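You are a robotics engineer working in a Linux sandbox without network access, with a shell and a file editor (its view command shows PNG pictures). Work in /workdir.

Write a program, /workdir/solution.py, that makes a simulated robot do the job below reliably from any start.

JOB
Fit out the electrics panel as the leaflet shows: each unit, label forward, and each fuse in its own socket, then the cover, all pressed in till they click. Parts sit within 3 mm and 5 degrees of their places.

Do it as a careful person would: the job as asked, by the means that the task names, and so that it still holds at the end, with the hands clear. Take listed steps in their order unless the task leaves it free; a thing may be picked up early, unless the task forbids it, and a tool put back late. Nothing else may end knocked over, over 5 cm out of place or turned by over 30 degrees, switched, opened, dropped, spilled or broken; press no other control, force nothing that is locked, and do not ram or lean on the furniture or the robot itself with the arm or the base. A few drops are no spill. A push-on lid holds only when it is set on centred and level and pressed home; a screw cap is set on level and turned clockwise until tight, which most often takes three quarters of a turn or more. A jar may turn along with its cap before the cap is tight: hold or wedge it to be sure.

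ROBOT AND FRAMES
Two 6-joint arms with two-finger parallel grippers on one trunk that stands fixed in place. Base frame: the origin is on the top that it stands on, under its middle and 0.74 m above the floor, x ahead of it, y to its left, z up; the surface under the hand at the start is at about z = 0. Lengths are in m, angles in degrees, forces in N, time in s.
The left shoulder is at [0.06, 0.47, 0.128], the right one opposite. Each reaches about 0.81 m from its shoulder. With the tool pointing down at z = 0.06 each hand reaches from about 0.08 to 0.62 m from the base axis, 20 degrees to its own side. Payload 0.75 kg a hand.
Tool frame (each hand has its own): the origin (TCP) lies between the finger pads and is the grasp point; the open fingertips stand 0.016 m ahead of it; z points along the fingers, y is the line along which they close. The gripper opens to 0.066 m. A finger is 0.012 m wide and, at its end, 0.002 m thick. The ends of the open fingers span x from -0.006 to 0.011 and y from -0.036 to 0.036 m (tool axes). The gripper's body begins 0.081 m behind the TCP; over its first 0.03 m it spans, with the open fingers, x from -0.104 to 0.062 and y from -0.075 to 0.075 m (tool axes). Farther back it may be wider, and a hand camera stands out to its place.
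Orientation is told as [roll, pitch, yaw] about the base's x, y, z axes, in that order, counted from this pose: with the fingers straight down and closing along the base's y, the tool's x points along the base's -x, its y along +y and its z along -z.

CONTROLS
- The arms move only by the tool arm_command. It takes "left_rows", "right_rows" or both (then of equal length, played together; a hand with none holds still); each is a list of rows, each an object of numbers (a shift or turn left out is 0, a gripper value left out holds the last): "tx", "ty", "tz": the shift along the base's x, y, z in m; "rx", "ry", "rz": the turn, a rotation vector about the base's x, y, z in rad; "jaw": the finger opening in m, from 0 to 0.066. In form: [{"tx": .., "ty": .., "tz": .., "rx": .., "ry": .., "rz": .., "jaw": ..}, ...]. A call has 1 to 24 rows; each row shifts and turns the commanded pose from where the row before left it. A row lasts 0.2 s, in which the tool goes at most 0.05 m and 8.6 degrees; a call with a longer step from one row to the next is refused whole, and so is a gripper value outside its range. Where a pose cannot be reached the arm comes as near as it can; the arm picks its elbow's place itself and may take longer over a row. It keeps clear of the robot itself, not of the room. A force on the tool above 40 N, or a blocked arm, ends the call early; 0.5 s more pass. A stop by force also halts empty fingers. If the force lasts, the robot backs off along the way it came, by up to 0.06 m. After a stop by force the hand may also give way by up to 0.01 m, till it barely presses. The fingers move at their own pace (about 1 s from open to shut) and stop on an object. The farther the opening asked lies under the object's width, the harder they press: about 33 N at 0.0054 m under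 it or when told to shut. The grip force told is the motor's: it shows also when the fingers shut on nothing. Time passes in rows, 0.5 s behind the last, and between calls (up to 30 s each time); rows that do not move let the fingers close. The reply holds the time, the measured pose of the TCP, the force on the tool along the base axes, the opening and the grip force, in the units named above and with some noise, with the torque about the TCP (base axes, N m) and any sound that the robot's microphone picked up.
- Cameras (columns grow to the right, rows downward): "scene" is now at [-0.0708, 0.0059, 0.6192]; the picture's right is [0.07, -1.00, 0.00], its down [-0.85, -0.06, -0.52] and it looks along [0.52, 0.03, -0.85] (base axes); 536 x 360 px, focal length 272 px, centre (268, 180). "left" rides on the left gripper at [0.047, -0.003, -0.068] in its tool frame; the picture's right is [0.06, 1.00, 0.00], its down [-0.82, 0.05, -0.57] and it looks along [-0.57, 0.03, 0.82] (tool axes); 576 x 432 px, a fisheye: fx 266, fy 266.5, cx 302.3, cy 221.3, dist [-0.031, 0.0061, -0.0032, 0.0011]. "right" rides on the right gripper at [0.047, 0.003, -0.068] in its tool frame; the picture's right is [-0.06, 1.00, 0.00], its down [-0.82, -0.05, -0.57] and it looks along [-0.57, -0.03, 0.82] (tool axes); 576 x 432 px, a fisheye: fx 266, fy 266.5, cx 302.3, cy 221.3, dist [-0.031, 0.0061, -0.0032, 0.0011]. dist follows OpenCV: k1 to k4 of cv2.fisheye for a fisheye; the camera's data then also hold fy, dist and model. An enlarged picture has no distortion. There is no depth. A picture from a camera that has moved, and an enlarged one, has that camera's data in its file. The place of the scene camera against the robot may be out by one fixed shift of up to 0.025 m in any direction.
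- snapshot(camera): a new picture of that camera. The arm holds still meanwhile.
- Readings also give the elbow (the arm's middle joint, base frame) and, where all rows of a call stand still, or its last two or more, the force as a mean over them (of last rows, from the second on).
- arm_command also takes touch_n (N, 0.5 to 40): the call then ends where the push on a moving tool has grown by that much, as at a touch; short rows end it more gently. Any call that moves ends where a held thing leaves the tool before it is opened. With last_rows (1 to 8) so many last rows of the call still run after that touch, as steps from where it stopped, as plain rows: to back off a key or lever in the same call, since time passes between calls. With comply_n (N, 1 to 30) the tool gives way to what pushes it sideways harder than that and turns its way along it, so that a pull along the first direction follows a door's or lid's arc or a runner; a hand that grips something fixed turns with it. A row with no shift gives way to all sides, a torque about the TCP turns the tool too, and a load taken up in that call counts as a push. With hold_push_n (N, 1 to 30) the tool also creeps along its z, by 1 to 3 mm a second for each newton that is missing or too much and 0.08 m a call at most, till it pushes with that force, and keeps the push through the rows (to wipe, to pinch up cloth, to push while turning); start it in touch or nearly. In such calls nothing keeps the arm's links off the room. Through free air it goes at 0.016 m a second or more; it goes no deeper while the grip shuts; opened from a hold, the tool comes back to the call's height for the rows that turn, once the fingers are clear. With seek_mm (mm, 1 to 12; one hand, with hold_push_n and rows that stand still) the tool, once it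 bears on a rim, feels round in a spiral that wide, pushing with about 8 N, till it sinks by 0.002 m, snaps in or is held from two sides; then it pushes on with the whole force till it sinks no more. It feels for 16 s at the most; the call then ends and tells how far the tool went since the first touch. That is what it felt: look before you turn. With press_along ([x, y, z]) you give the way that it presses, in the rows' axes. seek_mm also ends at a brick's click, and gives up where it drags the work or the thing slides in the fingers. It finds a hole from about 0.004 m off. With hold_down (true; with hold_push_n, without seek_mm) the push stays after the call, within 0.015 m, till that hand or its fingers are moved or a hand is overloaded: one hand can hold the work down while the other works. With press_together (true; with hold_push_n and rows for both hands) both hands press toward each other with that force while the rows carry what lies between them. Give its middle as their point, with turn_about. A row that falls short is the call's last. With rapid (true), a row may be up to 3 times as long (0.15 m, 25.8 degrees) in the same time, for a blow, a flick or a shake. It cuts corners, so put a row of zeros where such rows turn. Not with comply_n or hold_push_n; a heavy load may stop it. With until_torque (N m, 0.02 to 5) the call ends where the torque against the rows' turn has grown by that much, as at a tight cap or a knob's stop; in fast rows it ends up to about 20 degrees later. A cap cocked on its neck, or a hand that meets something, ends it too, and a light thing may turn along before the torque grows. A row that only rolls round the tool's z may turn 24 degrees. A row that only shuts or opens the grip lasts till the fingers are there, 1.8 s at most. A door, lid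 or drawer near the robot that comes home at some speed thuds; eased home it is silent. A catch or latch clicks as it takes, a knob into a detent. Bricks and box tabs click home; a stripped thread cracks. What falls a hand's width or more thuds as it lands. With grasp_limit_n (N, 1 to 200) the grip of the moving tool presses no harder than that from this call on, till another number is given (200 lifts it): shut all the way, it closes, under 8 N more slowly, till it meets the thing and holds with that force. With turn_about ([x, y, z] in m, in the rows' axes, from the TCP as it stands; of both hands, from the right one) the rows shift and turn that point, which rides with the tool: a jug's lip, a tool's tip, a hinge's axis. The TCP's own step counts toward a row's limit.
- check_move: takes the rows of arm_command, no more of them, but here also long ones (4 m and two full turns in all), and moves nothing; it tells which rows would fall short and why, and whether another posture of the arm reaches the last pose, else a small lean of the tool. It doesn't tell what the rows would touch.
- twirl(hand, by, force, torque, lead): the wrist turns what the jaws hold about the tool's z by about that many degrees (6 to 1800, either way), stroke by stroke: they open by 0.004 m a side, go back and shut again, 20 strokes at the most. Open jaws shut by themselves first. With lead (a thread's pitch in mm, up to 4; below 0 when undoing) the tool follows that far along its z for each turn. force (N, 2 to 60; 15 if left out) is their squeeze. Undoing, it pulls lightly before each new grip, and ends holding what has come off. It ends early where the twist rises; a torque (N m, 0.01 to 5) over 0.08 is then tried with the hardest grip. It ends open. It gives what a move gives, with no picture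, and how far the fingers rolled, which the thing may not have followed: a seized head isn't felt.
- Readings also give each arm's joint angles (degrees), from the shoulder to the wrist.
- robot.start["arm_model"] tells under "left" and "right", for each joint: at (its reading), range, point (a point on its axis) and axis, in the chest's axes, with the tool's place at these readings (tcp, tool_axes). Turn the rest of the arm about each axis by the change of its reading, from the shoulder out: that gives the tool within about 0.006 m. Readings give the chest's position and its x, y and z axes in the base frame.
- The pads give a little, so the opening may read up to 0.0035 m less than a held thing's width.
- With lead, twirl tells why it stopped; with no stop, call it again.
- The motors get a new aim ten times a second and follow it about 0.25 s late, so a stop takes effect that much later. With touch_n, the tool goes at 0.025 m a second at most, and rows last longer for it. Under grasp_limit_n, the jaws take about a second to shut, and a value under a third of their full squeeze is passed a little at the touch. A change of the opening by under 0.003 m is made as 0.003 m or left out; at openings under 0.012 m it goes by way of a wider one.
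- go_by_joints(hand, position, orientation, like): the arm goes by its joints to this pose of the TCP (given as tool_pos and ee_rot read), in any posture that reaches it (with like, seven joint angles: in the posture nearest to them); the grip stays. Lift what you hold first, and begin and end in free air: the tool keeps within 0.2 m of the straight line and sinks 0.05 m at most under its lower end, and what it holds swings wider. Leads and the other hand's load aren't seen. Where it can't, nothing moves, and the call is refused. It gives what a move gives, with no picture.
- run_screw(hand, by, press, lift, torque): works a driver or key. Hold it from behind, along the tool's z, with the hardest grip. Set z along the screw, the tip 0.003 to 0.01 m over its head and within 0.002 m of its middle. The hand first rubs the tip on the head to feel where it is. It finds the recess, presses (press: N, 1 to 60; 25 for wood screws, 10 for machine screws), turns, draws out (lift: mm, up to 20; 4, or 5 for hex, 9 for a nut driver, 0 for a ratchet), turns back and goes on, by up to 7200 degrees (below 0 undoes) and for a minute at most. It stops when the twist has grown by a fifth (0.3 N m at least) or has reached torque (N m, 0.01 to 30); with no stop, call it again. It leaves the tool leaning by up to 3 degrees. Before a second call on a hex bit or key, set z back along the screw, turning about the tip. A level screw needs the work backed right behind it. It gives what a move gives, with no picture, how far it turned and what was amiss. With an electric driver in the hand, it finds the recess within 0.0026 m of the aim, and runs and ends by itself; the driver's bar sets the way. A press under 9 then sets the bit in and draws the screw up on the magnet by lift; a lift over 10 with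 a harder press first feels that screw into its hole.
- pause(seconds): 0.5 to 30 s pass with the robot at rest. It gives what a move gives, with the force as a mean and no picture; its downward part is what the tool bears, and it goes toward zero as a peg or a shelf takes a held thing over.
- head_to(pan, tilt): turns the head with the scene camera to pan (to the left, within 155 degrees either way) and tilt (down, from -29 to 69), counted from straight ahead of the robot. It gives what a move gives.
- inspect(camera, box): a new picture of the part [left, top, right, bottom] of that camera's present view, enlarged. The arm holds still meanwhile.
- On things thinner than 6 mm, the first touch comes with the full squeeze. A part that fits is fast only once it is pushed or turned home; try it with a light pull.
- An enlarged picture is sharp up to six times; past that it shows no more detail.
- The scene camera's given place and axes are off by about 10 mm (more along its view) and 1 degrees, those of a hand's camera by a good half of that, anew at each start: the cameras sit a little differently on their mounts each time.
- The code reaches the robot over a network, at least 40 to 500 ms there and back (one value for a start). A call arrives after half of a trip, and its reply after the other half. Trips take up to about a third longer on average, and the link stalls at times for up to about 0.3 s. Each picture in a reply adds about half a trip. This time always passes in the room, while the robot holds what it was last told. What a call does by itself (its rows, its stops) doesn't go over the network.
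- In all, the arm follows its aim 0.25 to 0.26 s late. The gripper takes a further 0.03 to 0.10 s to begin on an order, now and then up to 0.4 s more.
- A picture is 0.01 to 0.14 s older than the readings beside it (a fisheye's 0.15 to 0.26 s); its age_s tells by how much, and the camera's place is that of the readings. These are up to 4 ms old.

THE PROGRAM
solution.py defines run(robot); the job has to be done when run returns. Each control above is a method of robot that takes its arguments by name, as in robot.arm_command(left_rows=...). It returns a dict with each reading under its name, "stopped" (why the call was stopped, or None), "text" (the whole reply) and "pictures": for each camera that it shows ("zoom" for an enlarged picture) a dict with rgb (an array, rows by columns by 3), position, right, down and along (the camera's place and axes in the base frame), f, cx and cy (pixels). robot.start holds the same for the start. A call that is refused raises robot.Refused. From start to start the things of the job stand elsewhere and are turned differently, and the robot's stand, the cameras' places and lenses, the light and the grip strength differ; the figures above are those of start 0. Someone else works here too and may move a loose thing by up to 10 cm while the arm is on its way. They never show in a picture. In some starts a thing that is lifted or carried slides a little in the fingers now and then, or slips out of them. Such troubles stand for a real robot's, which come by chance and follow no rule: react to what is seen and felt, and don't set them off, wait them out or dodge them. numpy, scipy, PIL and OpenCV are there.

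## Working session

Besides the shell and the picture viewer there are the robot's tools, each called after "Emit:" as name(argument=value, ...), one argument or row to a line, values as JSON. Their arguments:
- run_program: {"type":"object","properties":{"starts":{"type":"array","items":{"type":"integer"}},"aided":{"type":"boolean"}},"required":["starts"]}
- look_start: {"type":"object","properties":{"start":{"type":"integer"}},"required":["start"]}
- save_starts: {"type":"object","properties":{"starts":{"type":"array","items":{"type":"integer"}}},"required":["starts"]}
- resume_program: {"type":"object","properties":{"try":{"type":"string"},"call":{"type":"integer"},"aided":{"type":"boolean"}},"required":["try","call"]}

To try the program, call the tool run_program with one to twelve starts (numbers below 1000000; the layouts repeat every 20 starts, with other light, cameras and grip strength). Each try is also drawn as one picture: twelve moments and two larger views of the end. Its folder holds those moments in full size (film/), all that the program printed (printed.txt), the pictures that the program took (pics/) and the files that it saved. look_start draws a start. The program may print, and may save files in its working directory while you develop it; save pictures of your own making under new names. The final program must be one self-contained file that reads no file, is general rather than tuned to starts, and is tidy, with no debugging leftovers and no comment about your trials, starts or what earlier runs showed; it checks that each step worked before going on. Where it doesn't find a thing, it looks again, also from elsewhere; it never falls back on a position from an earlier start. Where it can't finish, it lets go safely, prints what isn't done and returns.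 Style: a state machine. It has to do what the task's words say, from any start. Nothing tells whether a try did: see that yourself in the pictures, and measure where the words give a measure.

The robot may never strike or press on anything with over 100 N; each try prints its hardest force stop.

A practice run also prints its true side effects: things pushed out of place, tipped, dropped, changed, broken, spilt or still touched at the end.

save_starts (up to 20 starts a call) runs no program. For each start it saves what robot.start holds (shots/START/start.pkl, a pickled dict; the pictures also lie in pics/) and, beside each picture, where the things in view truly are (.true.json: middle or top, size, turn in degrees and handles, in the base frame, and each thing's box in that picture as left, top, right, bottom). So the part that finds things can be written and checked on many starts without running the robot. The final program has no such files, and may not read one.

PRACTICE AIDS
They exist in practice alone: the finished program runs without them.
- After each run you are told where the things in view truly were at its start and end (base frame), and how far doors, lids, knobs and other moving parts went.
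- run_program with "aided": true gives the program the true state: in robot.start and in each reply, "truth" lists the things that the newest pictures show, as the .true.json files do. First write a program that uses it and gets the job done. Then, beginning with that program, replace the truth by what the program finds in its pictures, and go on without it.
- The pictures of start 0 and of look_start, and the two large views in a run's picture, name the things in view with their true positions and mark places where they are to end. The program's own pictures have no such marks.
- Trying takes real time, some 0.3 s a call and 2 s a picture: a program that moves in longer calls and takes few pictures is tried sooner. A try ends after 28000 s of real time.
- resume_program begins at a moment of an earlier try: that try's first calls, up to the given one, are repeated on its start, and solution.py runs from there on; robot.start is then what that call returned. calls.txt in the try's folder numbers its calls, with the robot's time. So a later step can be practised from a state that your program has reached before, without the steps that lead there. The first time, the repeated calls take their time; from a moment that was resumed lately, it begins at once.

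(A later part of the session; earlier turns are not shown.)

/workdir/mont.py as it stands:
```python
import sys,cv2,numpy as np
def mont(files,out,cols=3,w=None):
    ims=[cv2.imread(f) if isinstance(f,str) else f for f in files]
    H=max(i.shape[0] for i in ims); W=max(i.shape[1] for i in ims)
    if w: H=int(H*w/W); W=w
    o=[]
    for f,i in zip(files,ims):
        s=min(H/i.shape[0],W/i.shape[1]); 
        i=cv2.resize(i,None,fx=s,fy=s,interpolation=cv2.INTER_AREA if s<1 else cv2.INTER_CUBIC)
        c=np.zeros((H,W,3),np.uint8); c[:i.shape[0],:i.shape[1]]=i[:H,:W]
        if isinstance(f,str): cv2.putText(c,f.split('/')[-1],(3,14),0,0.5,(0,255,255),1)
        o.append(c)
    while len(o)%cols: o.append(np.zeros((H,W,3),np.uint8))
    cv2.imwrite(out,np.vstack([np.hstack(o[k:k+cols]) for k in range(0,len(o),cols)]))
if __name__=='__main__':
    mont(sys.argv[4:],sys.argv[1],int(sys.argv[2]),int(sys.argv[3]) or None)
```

```bash
cd /workdir; sed -n 1,330p src/d_vision.py
```

```text
# ---------------------------------------------------------------- fitting models to pictures

VIVID = 0.6


class View:
    """An enlarged picture. T is the camera's pose in the world, told is what the robot read for it."""

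    def __init__(self, picture):
        self.rgb = picture["rgb"].astype(np.float32)
        self.f, self.centre = float(picture["f"]), np.array([picture["cx"], picture["cy"]]) - 0.5
        self.size = np.array(self.rgb.shape[1::-1])
        u, _, vt = np.linalg.svd(np.array([picture["right"], picture["down"], picture["along"]]).T)
        self.told = pose(u @ vt, picture["position"])
        self.T = self.told.copy()
        self.smooth = cv2.GaussianBlur(self.rgb, (0, 0), 0.7)
        self.maps, self.cast, self.arm = {}, np.zeros(3), None

    def project(self, points):
        c = apply(inv(self.T), points)
        return self.centre + self.f * c[..., :2] / np.maximum(c[..., 2:], 1e-4)

    def rays(self, pixels):
        flat = (np.asarray(pixels, float) - self.centre) / self.f
        return unit(np.concatenate([flat, np.ones(flat.shape[:-1] + (1,))], -1)) @ self.T[:3, :3].T

    def holds(self, pixels, margin=0):
        return ((pixels >= margin) & (pixels <= self.size - 1 - margin)).all(-1)

    def sample(self, pixels):
        pixels = pixels.astype(np.float32)
        return cv2.remap(self.smooth, pixels[..., 0], pixels[..., 1], cv2.INTER_LINEAR, borderMode=cv2.BORDER_REPLICATE)

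    def direction_maps(self, step):
        """For eight directions, how well an edge of that normal shows near each pixel of the picture shrunk by step."""
        if step not in self.maps:
            gx, gy = (cv2.Sobel(self.smooth, cv2.CV_32F, *d) / 8 for d in ((1, 0), (0, 1)))
            xx, yy, xy = (gx * gx).mean(2), (gy * gy).mean(2), (gx * gy).mean(2)
            size = np.hypot(xx - yy, 2 * xy) + 1e-6
            strength = size / (size + 9.0)
            maps = []
            for a in np.arange(8) * np.pi / 4:
                m = strength * np.maximum((np.cos(a) * (xx - yy) + np.sin(a) * 2 * xy) / size, 0) ** 2
                m = cv2.dilate(m.astype(np.float32), np.ones((step + 1, step + 1), np.uint8), anchor=(step // 2, step // 2))
                m = cv2.GaussianBlur(m[::step, ::step], (0, 0), 0.6)
                maps.append(m - 0.7 * cv2.GaussianBlur(m, (0, 0), 4))
            self.maps[step] = np.array(maps)
        return self.maps[step]


def tones(rgb):
    """Colours as two logarithmic ratios and a logarithmic brightness."""
    r, g, b = np.moveaxis(np.log(np.asarray(rgb, np.float32) + 6), -1, 0)
    return np.stack([r - g, b - g, (r + g + b) / 3], -1)


def lit(colour, normal):
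    """The look of a face under light from above."""
    return colour * (0.62 + 0.38 * normal[:, 2:])


class Outline:
    """Points on those edges of a body that a view should show, with the colours expected on both sides."""

    def __init__(self, view, shape, T, others, spacing, see_through=False):
        eye = view.T[:3, 3]
        e = shape.edges
        towards = apply(inv(T), eye) - (e[:, :3] + e[:, 3:6]) / 2
        front_a, front_b = (towards * e[:, 6:9]).sum(1) > 0, (towards * e[:, 9:12]).sum(1) > 0
        bend = (e[:, 6:9] * e[:, 9:12]).sum(1)
        crease = bend < 0.85
        chosen = np.flatnonzero((front_a != front_b) | (front_a & crease) | (see_through & crease))
        a, b = e[chosen, :3], e[chosen, 3:6]
        length = np.linalg.norm(view.project(apply(T, a)) - view.project(apply(T, b)), axis=1)
        dither = (np.arange(len(a)) * 0.618) % 1
        count = np.minimum(length / spacing + dither, 1500 / spacing).astype(int)
        row = np.repeat(np.arange(len(a)), count)
        part = (np.arange(len(row)) - np.repeat(np.cumsum(count) - count, count) + 0.5) / count[row]
        local = a[row] + part[:, None] * (b - a)[row]
        points = apply(T, local)
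        pixels = view.project(points)
        keep = view.holds(pixels, 3) & ((points - eye) @ view.T[:3, 2] > 0.02)
        row, local, points, pixels = row[keep], local[keep], points[keep], pixels[keep]
        tangent = unit(view.project(apply(T, local + 1e-4 * unit(b - a)[row])) - pixels)
        normal = tangent[:, ::-1] * (1, -1)
        n = len(row)
        rays = view.rays(np.vstack([pixels - 0.25 * normal, pixels + 0.25 * normal]))
        depth, which, colour, facing = trace(([] if see_through else [(shape, T)]) + list(others), eye, rays)
        distance = np.linalg.norm(points - eye, axis=1)
        depth += 0.0004 + np.minimum(0.6 * np.tile(distance, 2) / view.f / (np.abs((facing * rays).sum(1)) + 1e-6), 0.004)
        keep = np.minimum(depth[:n], depth[n:]) > distance
        look = lit(colour, facing)
        if see_through:
            look[:] = 0
        else:
            keep &= (np.abs(colour[:n] - colour[n:]).max(1) > 1) | ((facing[:n] * facing[n:]).sum(1) < 0.85)
        self.local, self.pixels, self.normal = local[keep], pixels[keep], normal[keep]
        self.edge = chosen[row[keep]]
        self.trust = (e[:, 12] * np.where(front_a & front_b & (bend > 0.6), 0.3, 1))[self.edge]
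        self.sides = np.stack([look[:n], look[n:]], 1)[keep]
        self.known = ((which[:n] >= 0) & (which[n:] >= 0))[keep]
        self.view = view

    def measure(self, reach, width=1.5):
        """Looks along each normal for the four likeliest edges: their offsets (px) and how well they fit."""
        steps = np.arange(-reach - 2, reach + 3)
        line = self.pixels[:, None] + steps[:, None] * self.normal[:, None]
        tangent = self.normal[:, None, ::-1] * (1, -1)
        profile = sum(self.view.sample(line + k * tangent) for k in (-width, 0, width)) / 3
        slope = profile[:, 2:] - profile[:, :-2]
        expected = self.sides[:, 1] - self.sides[:, 0]
        contrast = np.linalg.norm(expected, axis=1)
        size = np.linalg.norm(slope, axis=2) + 1e-6
        agree = (slope * unit(expected)[:, None]).sum(2) / size
        sure = (np.clip((contrast - 25) / 50, 0, 1) * self.known)[:, None]
        level = (4.0 + 0.09 * contrast * self.known)[:, None]
        left, mid, right = size[:, :-2], size[:, 1:-1], size[:, 2:]
        fits = mid ** 2 / (mid ** 2 + level ** 2) * (1 - sure + sure * np.clip(0.3 + agree[:, 1:-1], 0, 1))
        fits *= (mid >= left) & (mid > right)
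        hues = tones(self.sides)[..., :2]
        for side, shown in enumerate((profile[:, :-4], profile[:, 4:])):
            vivid = np.flatnonzero((hues[:, side] ** 2).sum(1) > VIVID)
            hue = hues[vivid, side, None]
            fits[vivid] *= np.clip(2 * (tones(shown[vivid])[..., :2] * hue).sum(2) / (hue ** 2).sum(2), 0.1, 1)
        offset = steps[2:-2] + 0.5 * (left - right) / np.minimum(left - 2 * mid + right, -1e-6)
        best = np.argsort(-fits * np.exp(-0.5 * (steps[2:-2] / reach) ** 2), axis=1)[:, :4]
        self.fits = np.take_along_axis(fits, best, 1)
        self.offsets = np.where(self.fits > 0, np.take_along_axis(offset, best, 1), 0)

    def residuals(self, T, blur):
        """Distance to the edge that each point most likely belongs to, and the weight of that match."""
        moved = ((self.view.project(apply(T, self.local)) - self.pixels) * self.normal).sum(1)
        error = self.offsets - moved[:, None]
        likely = self.fits * np.exp(-0.5 * (error / blur) ** 2)
        total = likely.sum(1)
        return (likely * error).sum(1) / (total + 1e-9), self.trust * total / (total + 0.2), likely.max(1)

    def jacobian(self, T):
        """Motion (px) of each point along its normal for small motions of the body in its own frame."""
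        M = inv(self.view.T) @ T
        c = apply(M, self.local)
        g = np.c_[self.normal, -(self.normal * c[:, :2]).sum(1) / c[:, 2]] * (self.view.f / c[:, 2:]) @ M[:3, :3]
        return np.c_[g, np.cross(self.local, g)]


class Fit:
    """A fitted pose, the share of its edges that were found and the information that they gave."""

    def __init__(self, T, score=0.0, count=0, info=None):
        self.T, self.score, self.count = T, score, count
        self.info = np.zeros((6, 6)) if info is None else info


def fit_pose(views, shape, T, others=(), prior=None, reaches=(8, 3), spacing=4.0, see_through=False):
    """Moves a body till its edges lie on those in the views. prior is (pose, information in the body's frame)."""
    centre, stiffness = prior or (T, weights(20, 20))
    result = Fit(T)
    for reach in reaches:
        outlines = [Outline(v, shape, T, others, spacing, see_through) for v in views]
        outlines = [o for o in outlines if len(o.pixels) >= 6]
        if not outlines:
            return Fit(T)
        for o in outlines:
            o.measure(reach, 4.0 if see_through else 1.5)
        for blur in np.geomspace(max(reach / 2, 1.0), max(reach / 6, 0.9), 6):
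            info, pull, found = np.zeros((6, 6)), np.zeros(6), []
            for o in outlines:
                error, weight, match = o.residuals(T, blur)
                weight = weight / (blur ** 2 * max(1.0, weight.sum() / 60))
                J = o.jacobian(T)
                info += J.T @ (J * weight[:, None])
                pull += J.T @ (error * weight)
                found.append((match @ o.trust, o.trust.sum()))
            T = T @ twist(np.linalg.solve(info + stiffness, pull + stiffness @ untwist(inv(T) @ centre)))
        matched, count = np.sum(found, 0)
        result = Fit(T, matched / count, count, info)
    return result


def slide(view, outline, reach, step):
    """Slides an outline over the picture. Gives the map of how well it matches, with no shift at its middle."""
    maps = view.direction_maps(step)
    r = int(np.ceil(reach / step))
    maps = np.pad(maps, ((0, 0), (r + 1, r + 1), (r + 1, r + 1)))
    windows = np.lib.stride_tricks.sliding_window_view(maps, (2 * r + 1, 2 * r + 1), (1, 2))
    direction = np.round(np.arctan2(outline.normal[:, 1], outline.normal[:, 0]) / (np.pi / 8)).astype(int) % 8
    u, v = (np.round(outline.pixels / step).astype(int) + 1).T
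    return np.tensordot(outline.trust / outline.trust.sum(), windows[direction, v, u], 1)


def best_shifts(scores, step, count):
    """The highest peaks of a map made by slide, as (score, shift in px)."""
    scores = scores.astype(np.float32)
    v, u = np.nonzero(scores >= cv2.dilate(scores, np.ones((5, 5), np.uint8)))
    order = np.argsort(-scores[v, u])[:count]
    return [(scores[v[k], u[k]], (np.array([u[k], v[k]]) - len(scores) // 2) * step) for k in order]


def swing(view, pixel, offset):
    """The turn of the world about the camera that takes what shows at a pixel to pixel + offset."""
    a, b = view.rays([pixel, pixel + offset])
    R, eye = rot(np.cross(a, b)), view.T[:3, 3]
    return pose(R, eye - R @ eye)



def place_camera(views, others, known, reaches):
    """Fits the pose that these views share to the station. known is the information on it, in the camera's frame."""
    T = views[0].T
    A = adjoint(inv(T))
    fit = fit_pose(views, STATION, HERE, others, (HERE, A.T @ known @ A), reaches, 5.0)
    A = adjoint(T)
    return Fit(inv(fit.T) @ T, fit.score, fit.count, A.T @ fit.info @ A)


def locate(view, others):
    """Like place_camera, for a view whose pose may be out by centimetres and several degrees."""
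    guess, candidates, fits = view.T, [], []
    for roll, move in itertools.product((-6, -2, 2, 6), [(0, 0, 0), *itertools.product((-0.016, 0.016), repeat=3)]):
        view.T = guess @ shift(*move) @ turn(EZ, roll)
        outline = Outline(view, STATION, HERE, others, 6)
        if len(outline.pixels) > 20:
            candidates += [(score, inv(swing(view, outline.pixels.mean(0), offset)) @ view.T)
                           for score, offset in best_shifts(slide(view, outline, 84, 4), 4, 2)]
    for _, view.T in sorted(candidates, key=lambda c: -c[0])[:12]:
        fits.append(place_camera([view], others, weights(20, 8), (20, 14, 9, 5, 3)))
        if fits[-1].score > 0.62:
            break
    view.T = guess
    return max(fits, key=lambda fit: fit.score, default=Fit(guess))


# ---------------------------------------------------------------- finding loose parts

PATCH, CELL, SPAN, SLACK, NORMALS = 250, 5, 16, 8, 12


def balance(view, others):
    """Sets how a view's tones differ from the models', judged by the board and the table that it shows."""
    pixels = np.mgrid[0.03:1:0.047, 0.03:1:0.047].reshape(2, -1).T * view.size
    _, which, colour, normal = trace([TABLE, BOARD] + list(others), view.T[:3, 3], view.rays(pixels))
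    ground = ((which == 0) | (which == 1)) & (normal[:, 2] > 0.9)
    if ground.sum() > 30:
        view.cast = np.median(tones(view.sample(pixels[None, ground])[0]) - tones(colour[ground]), 0)


def likeness(seen, colour):
    """How likely these tones are on a surface of that colour."""
    want = tones(colour)
    error = (seen - want).astype(np.float32)
    spread = 0.09 + 0.13 * np.hypot(*want[:2])
    along = error[..., :2] @ unit(want[:2]).astype(np.float32)
    hue = (error[..., :2] ** 2).sum(-1) - 0.6 * along ** 2 * (spread > 0.12)
    shade = (error[..., 2] + 0.15) / np.where(error[..., 2] > -0.15, 0.35, 0.45)
    return np.exp(-0.5 * (hue / spread ** 2 + shade ** 2))


def pixel_grid(view, step=1):
    return np.mgrid[:view.size[1]:step, :view.size[0]:step][::-1].transpose(1, 2, 0)


def body_map(view, bodies):
    """Which of the bodies each pixel should show (-1 for none), and in what colour."""
    rays = view.rays(pixel_grid(view, 3) + 1)
    maps = trace(bodies, view.T[:3, 3], rays.reshape(-1, 3))[1:3]
    return [m.reshape(rays.shape[:2] + m.shape[1:]).repeat(3, 0).repeat(3, 1)[:view.size[1], :view.size[0]] for m in maps]


def colour_maps(part, view, known):
    """The chances that each pixel shows the part's body, and its plug or label. known starts with the fixtures."""
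    which, colour = body_map(view, known)
    if part.clear:
        # Seen through the clear cover, wood and table are a little less red.
        red = tones(cv2.GaussianBlur(view.rgb, (0, 0), 2))[..., 0]
        tint = np.full(red.shape, 0.2, np.float32)
        for ground, drop in ((0, 0.022), (1, 0.07)):
            where = cv2.erode((which == ground).astype(np.uint8), np.ones((9, 9), np.uint8)) > 0
            if where.any():
                tint[where] = np.clip((np.percentile(red[where], 60) - red[where]) / drop - 0.2, 0, 1)
        return tint, tint * 0
    seen = tones(view.smooth) - view.cast
    body, ivory = likeness(seen, part.colour), likeness(seen, IVORY)
    total = body + ivory + likeness(seen, WOOD) + likeness(seen, GREY) + 0.3 * likeness(seen, BROWN) + 0.03
    body *= 1 - cv2.dilate((np.abs(colour - part.colour).max(2) < 25).astype(np.uint8) * (which > 1), np.ones((5, 5), np.uint8))
    return (body / total).astype(np.float32), (ivory / total).astype(np.float32)


def facing(view, point, scale):
    """A square part of a view, redrawn as by a camera that looks straight at a point, at a scale in m a pixel."""
    eye = view.T[:3, 3]
    along = unit(point - eye)
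    right = unit(np.cross(view.T[:3, 1], along))
    f, middle = np.linalg.norm(point - eye) / scale, PATCH / 2
    patch = View(dict(rgb=np.zeros((PATCH, PATCH, 3)), f=f, cx=middle, cy=middle, position=eye, right=right,
                      down=np.cross(along, right), along=along))
    pixels = view.project(eye + patch.rays(pixel_grid(patch))).astype(np.float32)
    blurred = cv2.GaussianBlur(view.rgb, (0, 0), max(0.45 * view.f / f, 0.3))
    patch.rgb = cv2.remap(blurred, pixels[..., 0], pixels[..., 1], cv2.INTER_LINEAR, borderMode=cv2.BORDER_REPLICATE)
    patch.smooth, patch.cast = cv2.GaussianBlur(patch.rgb, (0, 0), 0.6), view.cast
    return patch


def normal_bins(normals):
    return np.round(np.arctan2(normals[..., 1], normals[..., 0]) / np.pi * NORMALS).astype(int) % NORMALS


def edge_maps(view, level, length):
    """For each of a fan of normals, how surely a straight edge shows at each pixel."""
    v, u = np.mgrid[-2 * length:2 * length + 1, -2 * length:2 * length + 1]
    sizes = []
    for a in np.arange(NORMALS) * np.pi / NORMALS:
        across, along = u * np.cos(a) + v * np.sin(a), v * np.cos(a) - u * np.sin(a)
        sharp, soft = (across * np.exp(-0.5 * ((across / width) ** 2 + (along / length) ** 2)) for width in (0.9, 2.5))
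        kernel = sharp / (sharp * across).sum() - soft / (soft * across).sum()
        sizes.append((cv2.filter2D(view.rgb, -1, kernel) ** 2).mean(2))
    sizes = np.array(sizes)
    around = np.array([cv2.dilate(sizes.max(0), np.ones((5, 5), np.uint8))])
    return sizes / (sizes + level ** 2) * (sizes / (around + 1e-6)) ** 2


def blank_known(maps, view, bodies):
    """Wipes the edges of known bodies from edge maps."""
    known = np.zeros(maps.shape, np.uint8)
    for k, body in enumerate(bodies):
        outline = Outline(view, *body, bodies[:k] + bodies[k + 1:], 2)
        u, v = np.round(outline.pixels).astype(int).T
        for spread in (-1, 0, 1):
            known[(normal_bins(outline.normal) + spread) % NORMALS, v, u] = 1
    return maps * (1 - np.array([cv2.dilate(m, np.ones((7, 7), np.uint8)) for m in known]))
```

```bash
cd /workdir; sed -n 330,640p src/d_vision.py
```

```text
    return maps * (1 - np.array([cv2.dilate(m, np.ones((7, 7), np.uint8)) for m in known]))


@functools.lru_cache(maxsize=3)
def templates(part, distance):
    """A part as seen from all round: its poses in the camera's frame, and the weight that each gives to each clue."""
    scale, side = part.radius / (SPAN - 1) / CELL, 2 * SPAN + 1
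    camera = View(dict(rgb=np.zeros((PATCH, PATCH, 3)), f=distance / scale, cx=PATCH / 2, cy=PATCH / 2,
                       position=np.zeros(3), right=EX, down=EY, along=EZ))
    grid = np.mgrid[-SPAN:SPAN + 1, -SPAN:SPAN + 1][::-1].reshape(2, -1).T
    rolls = np.arange(36) * 10 * DEG
    poses, columns, values = [], [], []
    for k in range(360):
        tilt, heading = np.arccos(1 - (2 * k + 1) / 360), k * 2.39996 % (2 * np.pi)
        if heading > np.pi and not part.keyed:
            continue
        T = shift(z=distance) @ spin(1, tilt) @ spin(2, heading) @ shift(*-part.middle)
        outline = Outline(camera, part.shape, T, (), 6, part.clear)
        _, hit, colour, _ = trace([(part.shape, T)], np.zeros(3), camera.rays(camera.centre + grid * CELL))
        inside = (hit == 0).reshape(side, side).astype(np.uint8)
        rim = (cv2.dilate(inside, np.ones((5, 5), np.uint8)) > cv2.dilate(inside, np.ones((3, 3), np.uint8))).ravel()
        body = (hit == 0) & (colour == part.colour).all(1)
        pale = (hit == 0) & ~body
        even = grid.sum(1) % 2 == 0
        areas = [(body & even, NORMALS, 0.5), (rim & even, NORMALS, -0.5), (pale, NORMALS + 1, 0.3 * min(pale.sum() / 25, 1)),
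                 (rim & ~even, NORMALS + 1, -0.3)]
        spots = np.vstack([(outline.pixels - camera.centre) / CELL] + [grid[mask] for mask, _, _ in areas])
        weight = np.concatenate([outline.trust / outline.trust.sum()] + [np.full(m.sum(), w / max(m.sum(), 1)) for m, _, w in areas])
        plain = np.concatenate([np.full(m.sum(), channel) for m, channel, _ in areas])
        for R in spin(2, rolls):
            u, v = np.clip(np.round(spots @ R[:2, :2].T).astype(int) + SPAN, 0, side - 1).T
            columns.append(((np.r_[normal_bins(outline.normal @ R[:2, :2].T), plain] * side + v) * side + u).astype(np.int16))
            values.append(weight)
            poses.append(R @ T)
    matrix = csr_matrix((np.concatenate(values, dtype=np.float32), np.concatenate(columns), np.cumsum([0, *map(len, values)])),
                        (len(poses), (NORMALS + 2) * side * side))
    return np.array(poses), matrix


def alike(part, A, B, distance, degrees):
    """Whether two poses of a part differ by less than that, its look-alike turns apart."""
    return (np.linalg.norm(apply(A, part.middle) - apply(B, part.middle)) < distance
            and max(np.trace((A @ twin)[:3, :3].T @ B[:3, :3]) for twin in part.twins) > 1 + 2 * np.cos(degrees * DEG))


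def patch_for(part, view, point, known):
    """The part of a view round a point at the scale of a part's templates, with its colour maps."""
    patch = facing(view, point, part.radius / (SPAN - 1) / CELL)
    patch.colours = colour_maps(part, patch, known)
    return patch


def guess_poses(part, patch, point, known, count):
    """The poses of a part near a point that match a patch best."""
    maps = blank_known(edge_maps(patch, 0.7 if part.clear else 1.5, 4), patch, known)
    maps = [cv2.GaussianBlur(cv2.dilate(m, np.ones((CELL, CELL), np.uint8)), (0, 0), 1.5) for m in maps]
    maps = [m - cv2.blur(m, (41, 41)) for m in maps] + [cv2.blur(m, (CELL, CELL)) for m in patch.colours]
    cells = PATCH // 2 + CELL * np.arange(-SPAN - SLACK, SPAN + SLACK + 1)
    maps = np.array(maps, np.float32)[:, cells[:, None], cells]
    shifts = 2 * SLACK + 1
    clues = np.lib.stride_tricks.sliding_window_view(maps, (shifts, shifts), (1, 2)).reshape(-1, shifts * shifts)
    distance = np.linalg.norm(point - patch.T[:3, 3])
    near = 0.14 if distance < 0.28 else 0.6
    poses, matrix = templates(part, near)
    scores = matrix @ clues
    guesses = []
    for k in np.argsort(-scores.max(1))[:30 * count]:
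        offset = (np.array(divmod(scores[k].argmax(), shifts))[::-1] - SLACK) * CELL
        T = swing(patch, patch.centre, offset) @ patch.T @ shift(z=distance - near) @ poses[k]
        if not any(alike(part, T, other, 0.3 * part.radius, 17) for other in guesses):
            guesses.append(T)
            if len(guesses) == count:
                break
    return guesses


def set_down(part, T, eye):
    """Slides a part along the line of sight to the farthest place where it can lie."""
    ray = unit(apply(T, part.middle) - eye)
    T = shift(*ray * apply(T, part.shape.corners)[:, 2].min() / -ray[2]) @ T
    for _ in range(20):
        sunk = -clearance((part.shape, T), FIXTURES[1:], 0)
        if sunk < 0.0015:
            break
        T = shift(*-ray * sunk) @ T
    return T


def colour_match(part, T, patch, known):
    """How well the colours in and round a part's outline agree with it, from 0 to 1."""
    pixels = pixel_grid(patch, CELL)
    _, which, colour, _ = trace([(part.shape, T)] + known, patch.T[:3, 3], patch.rays(pixels).reshape(-1, 3))
    body, pale = (m[::CELL, ::CELL].ravel() for m in patch.colours)
    inside = which == 0
    rim = cv2.dilate(inside.reshape(pixels.shape[:2]).astype(np.uint8), np.ones((5, 5), np.uint8)).ravel() > inside
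    own = inside & (colour == part.colour).all(1)

    def contrast(values, where):
        return values[where].sum() / (where.sum() + 5) - values[rim].sum() / (rim.sum() + 5)

    return 0.6 * contrast(body, own) + 0.4 * contrast(pale, inside & ~own) if part.keyed else contrast(body, own)


def about_middle(part, info):
    """Tells information on the middle of a part in the part's own frame."""
    A = adjoint(shift(*-part.middle))
    return A.T @ info @ A


def refine(part, T, patch, known, resting=True, play=(20, 12)):
    """Fits a part to a patch from a pose that may be out by play (mm, degrees). The merit counts edges and colours."""
    eye = patch.T[:3, 3]
    for reaches, depth in (((8, 5), 0.01), ((4, 2), 0.003)):
        T = set_down(part, T, eye) if resting and depth < 0.01 else T
        along = unit(apply(inv(T), eye) - part.middle)
        info = weights(*play)
        info[:3, :3] += np.outer(along, along) / depth ** 2 * resting
        fit = fit_pose([patch], part.shape, T, known, (T, about_middle(part, info)), reaches, 4.0, part.clear)
        T = fit.T
    level = resting and np.abs(T[2, :3]).max() > 0.999
    fit.merit = fit.score * min(fit.count / 60, 1) + colour_match(part, T, patch, known) + 0.06 * level
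    return fit


def fit_flat(part, T, patch, known):
    """Fits a part that lies flat on the side that is lowest at T."""
    up = np.sign(T[2, :3]) * (np.arange(3) == np.abs(T[2, :3]).argmax())
    T = T @ shift(*part.middle) @ pose(rot(np.cross(up, T[2, :3]))) @ shift(*-part.middle)
    return refine(part, T, patch, known, True, (20, np.where(up, 12, 0.4)))


def fit_standing(part, stand, patch, known):
    """Fits a fuse that stands upright in a holder. Seen edge on, its tilt doesn't show, so this pose is favoured."""
    fit = fit_pose([patch], part.shape, stand, known, (stand, weights((3, 3, 0.1), (0.3, 0.1, 3))), (26, 13, 6, 3))
    fit.merit = 1.2 * (fit.score + colour_match(part, fit.T, patch, known))
    return fit


def nearby(part, T, patch, known):
    """A pose of a part, and that pose slid across a patch to where its edges match best."""
    outline = Outline(patch, part.shape, T, known, 3, part.clear)
    shifts = best_shifts(slide(patch, outline, 40, 2), 2, 3) if len(outline.pixels) > 20 else []
    return [T] + [swing(patch, patch.centre, offset) @ T for _, offset in shifts]


def search_part(part, view, point, known, guesses=(), resting=True, count=12, favour=0.05):
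    """Fits of a part near a point in a view, the best first. Those that bear out a guess are favoured."""
    patch = patch_for(part, view, point, known)
    starts = [start for T in guesses for start in nearby(part, T, patch, known)]
    starts += guess_poses(part, patch, point, known, count) if count else []
    fits = sorted((refine(part, T, patch, known, resting) for T in starts), key=lambda fit: -fit.merit)
    fits += [refine(part, fit.T @ part.flip, patch, known, resting) for fit in fits[:2] if count and not part.clear]
    fits.sort(key=lambda fit: -fit.merit)
    fits += [fit_flat(part, fit.T, patch, known) for fit in fits[:3] if resting and np.abs(fit.T[2, :3]).max() > 0.9]
    fits += [fit_standing(part, T, patch, known) for T in part.stands if np.linalg.norm(apply(T, part.middle) - point) < 0.02]
    return sorted(fits, key=lambda fit: -fit.merit - favour * any(alike(part, fit.T, T, 0.01, 12) for T in guesses))


def fit_offered(part, view, T, known):
    """Fits a part that a hand, not the view's own, holds at about T."""
    patch = patch_for(part, view, apply(T, part.middle), known)
    fits = [refine(part, start, patch, known, False, (2, 0.6)) for start in nearby(part, T, patch, known)]
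    return max(fits, key=lambda fit: fit.merit - np.dot((12, 0.02), gap(fit.T, T)))


def upright(part, T):
    """A pose of a resting part. The cover looks much the same upside down, and is taken to be the right way up."""
    return T @ part.flip if part.clear and T[2, 2] < -0.5 else T


def peaks(part, view, cue):
    """The places where a cue in a view is strongest over an area of a part's size, each after its strength."""
    rays = view.rays(pixel_grid(view, 3))
    places = view.T[:3, 3] + rays * (0.02 - view.T[2, 3]) / rays[..., 2:]
    size = 0.4 * part.radius * view.f / np.linalg.norm(places[len(places) // 2].mean(0) - view.T[:3, 3])
    cue = cv2.GaussianBlur(cue.astype(np.float32), (0, 0), size)[::3, ::3]
    top = (cue >= cv2.dilate(cue, np.ones((5, 5), np.uint8))) & (cue > 0.01)
    return list(zip(cue[top], places[top]))


def strongest(part, found):
    """The places of some peaks that lie at the station, the strongest first."""
    chosen = []
    for _, place in sorted(found, key=lambda f: -f[0])[:80]:
        if -0.32 < place[0] < 0.26 and abs(place[1]) < 0.46 and all(np.linalg.norm(place - other) > 0.5 * part.radius for other in chosen):
            chosen.append(place)
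    return chosen


def hints(part, views, known):
    """Places where a part may lie, judged by its colour. known starts with the fixtures."""
    found = []
    for view in views:
        which = body_map(view, known)[0]
        body, pale = colour_maps(part, view, known)
        free = np.select([which == 2, (which >= 0) & (which < len(FIXTURES))], [0.15, 1.0])
        if part.keyed:
            edges = cv2.blur(blank_known(edge_maps(view, 2.0, 3), view, known).max(0), (5, 5))
            table = cv2.dilate((which == 0).astype(np.uint8), np.ones((7, 7), np.uint8)) * likeness(tones(GREY), part.colour)
            body = body * (1 - table + 4 * np.maximum(edges - 0.1, 0)) + pale * edges
        found += peaks(part, view, free * body)
    return strongest(part, found)


def changes(part, view, before, arms):
    """Places where something has changed since an earlier view of the same scene, the arms apart."""
    change = tones(view.smooth) - tones(before.smooth)
    change = np.linalg.norm(change - np.median(change, (0, 1)), axis=2)
    free = cv2.erode((body_map(view, arms)[0] < 0).astype(np.uint8), np.ones((25, 25), np.uint8))
    return strongest(part, peaks(part, view, free * np.clip(change - 0.05, 0, 0.3)))


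def find_leaflet(view):
    """The pose of the leaflet, which stands behind the station."""
    fits = []
    for x, y in itertools.product((0.14, 0.19), (-0.12, 0, 0.12)):
        outline = Outline(view, LEAFLET, shift(x, y), FIXTURES, 3)
        for _, offset in best_shifts(slide(view, outline, 24, 2), 2, 3):
            T = shift(*on_table(view.T[:3, 3], apply(swing(view, outline.pixels.mean(0), offset), (x, y, 0))))
            fit = fit_pose([view], LEAFLET, T, FIXTURES, (T, weights((30, 30, 0.5), (0.1, 2, 5))), (10, 5, 3))
            rim = Outline(view, LEAFLET, fit.T, FIXTURES, 3)
            step = (view.sample((rim.pixels + 2 * rim.normal)[None]) - view.sample((rim.pixels - 2 * rim.normal)[None]))[0]
            paler = (step * unit(rim.sides[:, 1] - rim.sides[:, 0])).sum(1)
            fits.append((fit.score + np.clip(paler / 80, 0, 1).mean(), fit.T))
    return max(fits, key=lambda f: f[0])[1]


def nearest_twin(part, T, like):
    """Of the poses of a part whose body looks as at T, the one that is most like another pose."""
    R = like[:3, :3].T @ T[:3, :3]
    if part.round:
        return T @ spin(2, np.arctan2(R[0, 1] - R[1, 0], R[0, 0] + R[1, 1]))
    turns = part.twins + [twin @ part.flip for twin in part.twins if part.clear]
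    return T @ max(turns, key=lambda twin: np.trace(R @ twin[:3, :3]))


def find_key(part, T, view, known):
    """Which way a unit's key and label point, by where pale pixels show. Gives its pose and how clear that is."""
    patch = patch_for(part, view, apply(T, part.middle), known)
    eye, pixels = patch.T[:3, 3], pixel_grid(patch, 2).reshape(-1, 2)
    rays, seen = patch.rays(pixels), tones(patch.smooth)[::2, ::2].reshape(-1, 3)
    free = trace(known, eye, rays)[0] > np.linalg.norm(apply(T, part.middle) - eye) + part.radius
    fits = [refine(part, T @ twin, patch, known, False) for twin in part.twins] if part.round else []
    poses = [fit.T for fit in fits] or [T @ twin for twin in part.twins]
    hits = [trace([(part.shape, P)], eye, rays) for P in poses]
    body = np.array([(colour == part.colour).all(1) for _, _, colour, _ in hits]) & free
    pale = np.array([which == 0 for _, which, _, _ in hits]) & ~body & free
    if min(pale.all(0).sum(), body.all(0).sum()) < 20:
        return T, 0.0
    dark, light = (np.median(seen[where.all(0)], 0) for where in (body, pale))
    paleness = np.clip(2.2 * (seen - dark) @ (light - dark) / ((light - dark) @ (light - dark)) - 0.65, -0.5, 0.5)
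    scores = (pale & body.any(0)) @ paleness
    best = scores.argmax()
    rivals = [k for k, P in enumerate(poses) if gap(P, poses[best])[1] > 45]
    margins = [(scores[best] - scores[k]) / (((pale[best] & body[k]) | (pale[k] & body[best])).sum() + 15) for k in rivals]
    note("key", part.name, scores, margins, dark, light)
    return poses[best], min(margins, default=0.0)


def read_lettering(part, T, view):
    """Turns the round unit about its axis to suit the word on its top. Gives its pose and how clear that is."""
    top = shift(z=part.heights[1])
    if angle(T[:3, 2], view.T[:3, 3] - apply(T @ top, np.zeros(3))) > 68:
        return T, 0.0
    grid = np.mgrid[-120:121, -120:121][::-1].transpose(1, 2, 0) * 0.1 * MM
    face = view.sample(view.project(apply(T @ top, np.dstack([grid, grid[..., 0] * 0])))).sum(2) + 10
    ink = 1 - face / cv2.morphologyEx(face, cv2.MORPH_CLOSE, np.ones((21, 21), np.uint8))
    turns = spin(2, np.arange(720) * 0.5 * DEG)
    u, v = np.round(turns[:, :2, :2] @ LETTERING.T * 10 + 120).astype(int).transpose(1, 0, 2)
    scores = np.max([ink[v + dv, u + du].mean(1) for du in range(-14, 15, 2) for dv in range(-14, 15, 2)], 0)
    best = scores.argmax()
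    rival = np.roll(scores, -best)[40:-40].max()
    note("lettering", best / 2, scores[best], rival)
    return T @ turns[best], (scores[best] - rival) / (scores[best] + 0.15)


def lift_shadows(view, colour):
    """A copy of a view in which all that has the hue of a vivid colour is lit up."""
    hue, seen = tones(colour)[:2], (tones(view.smooth) - view.cast)[..., :2]
    view = copy.copy(view)
    if hue @ hue > VIVID:
        along, across = np.moveaxis(seen @ np.array([hue, hue[::-1] * (1, -1)]).T / (hue @ hue), -1, 0)
        own = np.clip((along - 0.4) / 0.35, 0, 1) * np.clip(3 - 5 * np.abs(across) / np.maximum(along, 0.1), 0, 1)
        view.rgb = view.smooth = (view.smooth + 0.55 * own[..., None] * colour).astype(np.float32)
    return view


def fit_held(part, view, known, thorough=False):
    """Fits the part that a view's own hand holds. It may have slid or swung between the fingers, but rarely far."""
    arm, view = view.arm, lift_shadows(view, part.colour) if part.stands else view
    T, A, pinch = arm.tool() @ arm.held, adjoint(arm.held), arm.tool() @ shift(*CONTACT)
    patch = patch_for(part, view, apply(T, part.middle), known)
    small = bool(part.stands)  # The swing of a fuse hardly shows.

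    def fitted(slide, reaches, play):
        start = pinch @ slide @ inv(pinch) @ T
        loose = A.T @ weights((play, 0.7, play), (0.3, 0.03, 0.3) if small else (1.5, 2 * play, 1.5)) @ A
        fit = fit_pose([view], part.shape, start, known, (start, loose), reaches, 4.0, part.clear)
        distance, turned = gap(pinch, fit.T @ inv(T) @ pinch)
        fit.merit = fit.score + colour_match(part, fit.T, patch, known) - (6 * distance + 0.002 * turned) * (3 if small else 1)
        return fit

    slides = [HERE] + [shift(*0.005 * way) for way in (EX, -EX, EZ, -EZ)]
    slides += [turn(EY, a) for a in (-30, -14, 14, 30) if thorough or not small]
    if thorough and not small:
        found = [nearest_twin(part, fit.T, T) for fit in search_part(part, view, apply(T, part.middle), known, [], False)[:4]]
        slides += [inv(pinch) @ P @ inv(T) @ pinch for P in found]
    fits = [fitted(HERE, (6, 3), 1)] + [fitted(slide, (28, 14, 7, 3), 5) for slide in slides]
    note("   slid?", [f.merit for f in fits])
    return max(fits, key=lambda fit: fit.merit)
```

```bash
cd /workdir; awk '$1>=57 && $1<=212' runs/029_start18/log.txt | grep -vE "   (push|creep)|overview|slid" | cut -c1-200 | head -90; ls runs/029_start18/dbg | grep jpg | awk -F_ '$1>57 && $1<220' | tr '\n' ' '
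```

```text
 57 TROUBLE injected drop
 57 ===== RECOVER red fuse 132.60 real 142
 57 ===== FIND red fuse 132.60 real 142
 60 zoom red fuse 0.27 [-18 159 28]
 60    truth  red fuse est-true [134 193 15] tilt 0.9/140 yaw -0.0/-125 true-seat [-130 -24 -42]
 64 changes ([-0.15 -0.04 0.02] [-0.08 -0.16 0.02] [-0.04 -0.45 0.02])
 65 zoom red fuse 1.47 [-150 -34 10]
 65    truth  red fuse est-true [2.02 -0.47 -2.56] tilt 140.9/140 yaw 159.2/-125 true-seat [-130 -24 -42]
 65 ===== PICK red fuse 137.10 real 168
 65 ===== DRAG red fuse 137.10 real 173
 67 look right 1.49 0.63 [0.24 -0.15 -0.95 -1.26 1.22 -0.40]
 67    truth  red fuse est-true [1.42 0.25 0.50] tilt 142.6/140 yaw 159.0/-125 true-seat [-130 -24 -42]
 67 drag right [-150 -36 18] [-30 17 0.00]
 73    dragged [-27 14 -12] [0.90 -7.40 5.50]
 75 ===== RECOVER red fuse 174.80 real 200
 75 ===== FIND red fuse 174.80 real 200
 78 zoom red fuse 0.28 [-18 159 28]
 78    truth  red fuse est-true [153 174 25] tilt 1.7/90 yaw 0.0/77 true-seat [-150 -5.00 -52]
 82 changes ([-0.18 -0.02 0.02] [-0.08 -0.16 0.02] [-0.25 0.36 0.02])
 83 zoom red fuse 1.55 [-171 -15 3.07]
 83    truth  red fuse est-true [0.88 0.43 0.07] tilt 102.7/90 yaw 165.7/77 true-seat [-150 -5.00 -52]
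 83 ===== PICK red fuse 180.10 real 219
 83 ===== DRAG red fuse 180.10 real 220
 85 look right 1.66 0.80 [2.34 10 1.08 14 1.60 -23]
 85    truth  red fuse est-true [2.24 1.25 -3.27] tilt 89.5/90 yaw 166.8/77 true-seat [-150 -5.00 -52]
 85 drag right [-170 -17 2.25] [-25 25 0.00]
 92    dragged [-20 22 4.05] [1.40 -8.20 5.20]
 94 ===== RECOVER red fuse 216.70 real 243
 94 ===== FIND red fuse 216.70 real 243
 97 zoom red fuse 0.28 [-18 159 28]
 97    truth  red fuse est-true [173 155 25] tilt 2.1/90 yaw -0.1/76 true-seat [-168 14 -52]
101 changes ([-0.19 0.00 0.02] [-0.08 -0.16 0.02] [-0.20 -0.13 0.02])
102 zoom red fuse 1.61 [-190 4.31 2.66]
102    truth  red fuse est-true [0.62 0.31 -0.34] tilt 100.9/90 yaw 165.0/76 true-seat [-168 14 -52]
102 ===== PICK red fuse 222.30 real 266
102 ===== DRAG red fuse 222.30 real 267
104 look right 1.65 0.75 [1.99 8.47 0.29 13 0.91 -22]
104    truth  red fuse est-true [1.60 1.32 -2.04] tilt 88.8/90 yaw 166.2/76 true-seat [-168 14 -52]
104 drag right [-190 2.17 3.53] [-9.06 34 0.00]
112    dragged [-6.58 30 3.00] [-0.60 -9.80 4.90]
114 ===== RECOVER red fuse 261.70 real 291
114 ===== FIND red fuse 261.70 real 291
118 zoom red fuse 0.27 [-18 159 28]
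118    truth  red fuse est-true [179 126 25] tilt 1.1/90 yaw 0.0/76 true-seat [-175 43 -52]
122 changes ([-0.20 0.03 0.02] [-0.08 -0.16 0.02] [-0.20 -0.13 0.02])
123 zoom red fuse 1.60 [-197 33 3.34]
123    truth  red fuse est-true [0.38 0.11 0.34] tilt 102.6/90 yaw 163.9/76 true-seat [-175 43 -52]
123 ===== PICK red fuse 268.40 real 312
123 ===== DRAG red fuse 268.40 real 312
125 look right 1.61 0.75 [1.99 9.47 0.31 14 0.26 -21]
125    truth  red fuse est-true [1.69 1.45 -2.51] tilt 88.5/90 yaw 165.9/76 true-seat [-175 43 -52]
125 drag right [-197 31 3.07] [0.00 35 0.00]
132    dragged [1.80 32 3.29] [-0.10 -12 5.00]
134 ===== RECOVER red fuse 305.50 real 334
134 ===== FIND red fuse 305.50 real 334
138 zoom red fuse 0.19 [-79 -161 29]
138    truth  red fuse est-true [116 -222 26] tilt 0.2/90 yaw -1.5/76 true-seat [-173 71 -52]
142 changes ([-0.20 0.06 0.02] [-0.08 -0.16 0.02] [-0.20 -0.13 0.02])
143 zoom red fuse 1.59 [-195 62 3.62]
143    truth  red fuse est-true [0.02 0.56 0.62] tilt 104.2/90 yaw 163.5/76 true-seat [-173 71 -52]
143 ===== PICK red fuse 312.50 real 351
143 ===== DRAG red fuse 312.50 real 352
145 look left 1.58 0.77 [1.34 3.26 29 -163 29 0.22]
145    truth  red fuse est-true [-1.22 -7.42 -3.41] tilt 89.8/90 yaw 166.0/76 true-seat [-173 71 -52]
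145 drag left [-196 57 2.10] [0.00 35 0.00]
152    dragged [-0.89 34 4.12] [-0.10 -10 6.00]
154 ===== RECOVER red fuse 347.50 real 373
154 ===== FIND red fuse 347.50 real 373
157 zoom red fuse 0.32 [-11 162 22]
157    truth  red fuse est-true [185 64 19] tilt 179.0/90 yaw -179.9/75 true-seat [-173 108 -52]
161 changes ([-0.20 0.09 0.02] [-0.08 -0.16 0.02] [-0.20 -0.13 0.02])
162 zoom red fuse 1.65 [-196 92 -0.62]
162    truth  red fuse est-true [-0.31 -6.09 -3.62] tilt 94.2/90 yaw -14.8/75 true-seat [-173 108 -52]
162 ===== PICK red fuse 352.00 real 392
162 plan red fuse 5.31 236 0.47 -0.03 [1.76 0.01] ((left [0.00 0.97 0.26] [1.00 0.00 0.00] [0.00 -4.66 8.50]) (right [0.00 0.00 -1.00] [0.00 1.00 0.00] [0.00 0.00 15]))
162 plan red fuse 5.31 236 0.47 -0.03 [1.76 0.01] ((left [0.00 -0.97 0.26] [-1.00 -0.00 -0.00] [0.00 4.66 8.50]) (right [0.00 0.00 -1.00] [0.00 1.00 0.00] [0.00 0.00 15]))
164 look left 1.40 0.57 [-0.52 1.99 -1.44 1.76 -0.04 4.58]
164    truth  red fuse est-true [-1.21 -7.47 -1.37] tilt 92.4/90 yaw -15.0/75 true-seat [-173 108 -52]
166 look left 1.33 0.51 [-0.02 -0.14 -0.02 -0.54 -0.14 -5.32]
166    truth  red fuse est-true [-1.25 -7.49 -1.32] tilt 93.0/90 yaw -14.6/75 true-seat [-173 108 -52]
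181 grasp left 17.80 19.00 [-0.17 -0.12 -0.35 0.09 -0.69 0.56]
182 ===== INSPECT red fuse 395.20 real 417
183 hold left 0.31 1.06 350.50 17.80 [0.01 0.03 -0.96 -0.13 -0.00 0.51]
183    truth  red fuse est-true [-1.08 -6.78 0.21] tilt 93.2/90 yaw -15.2/44 true-seat [-174 106 -6.25]
183 plan red fuse 2.84 59 0.00 -0.03 [0.00 0.01] ((left [-0.00 0.97 0.25] [1.00 0.00 0.00] [-0.09 -3.94 8.35]) (right [0.00 0.00 -1.00] [0.00 -1.00 0.00] [0.00 0.00 15]))
183 plan red fuse 2.84 59 0.00 -0.03 [0.00 0.01] ((left [0.00 -0.97 0.25] [-1.00 -0.00 0.00] [0.09 3.94 8.35]) (right [0.00 0.00 -1.00] [0.00 1.00 0.00] [0.00 0.00 15]))
183 ===== HAND_OVER red fuse 395.20 real 420
186 hold left 0.33 1.03 353.50 17.80 [0.08 0.09 -0.29 0.23 -0.00 -0.05]
186    truth  red fuse est-true [-1.03 3.50 -3.49] tilt 58.8/124 yaw -146.0/137 true-seat [-86 -65 79]
188 look right 1.44 0.82 [-2.07 -1.43 -8.85 -0.72 -0.07 1.00]
060_zoom.jpg 065_zoom.jpg 067_look.jpg 078_zoom.jpg 083_zoom.jpg 085_look.jpg 097_zoom.jpg 102_zoom.jpg 104_look.jpg 118_zoom.jpg 123_zoom.jpg 125_look.jpg 138_zoom.jpg 143_zoom.jpg 145_look.jpg 157_zoom.jpg 162_zoom.jpg 164_look.jpg 166_look.jpg 183_hold.jpg 186_hold.jpg 188_look.jpg 190_look.jpg 211_hold.jpg 213_hold.jpg 216_hold.jpg 
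```

```bash
cd /workdir; d=runs/029_start18/dbg; python mont.py tmp/m.png 5 330 $d/143_zoom.jpg $d/145_look.jpg $d/162_zoom.jpg $d/164_look.jpg $d/166_look.jpg $d/183_hold.jpg $d/186_hold.jpg $d/188_look.jpg $d/190_look.jpg $d/211_hold.jpg
```

```text
(no output)
```

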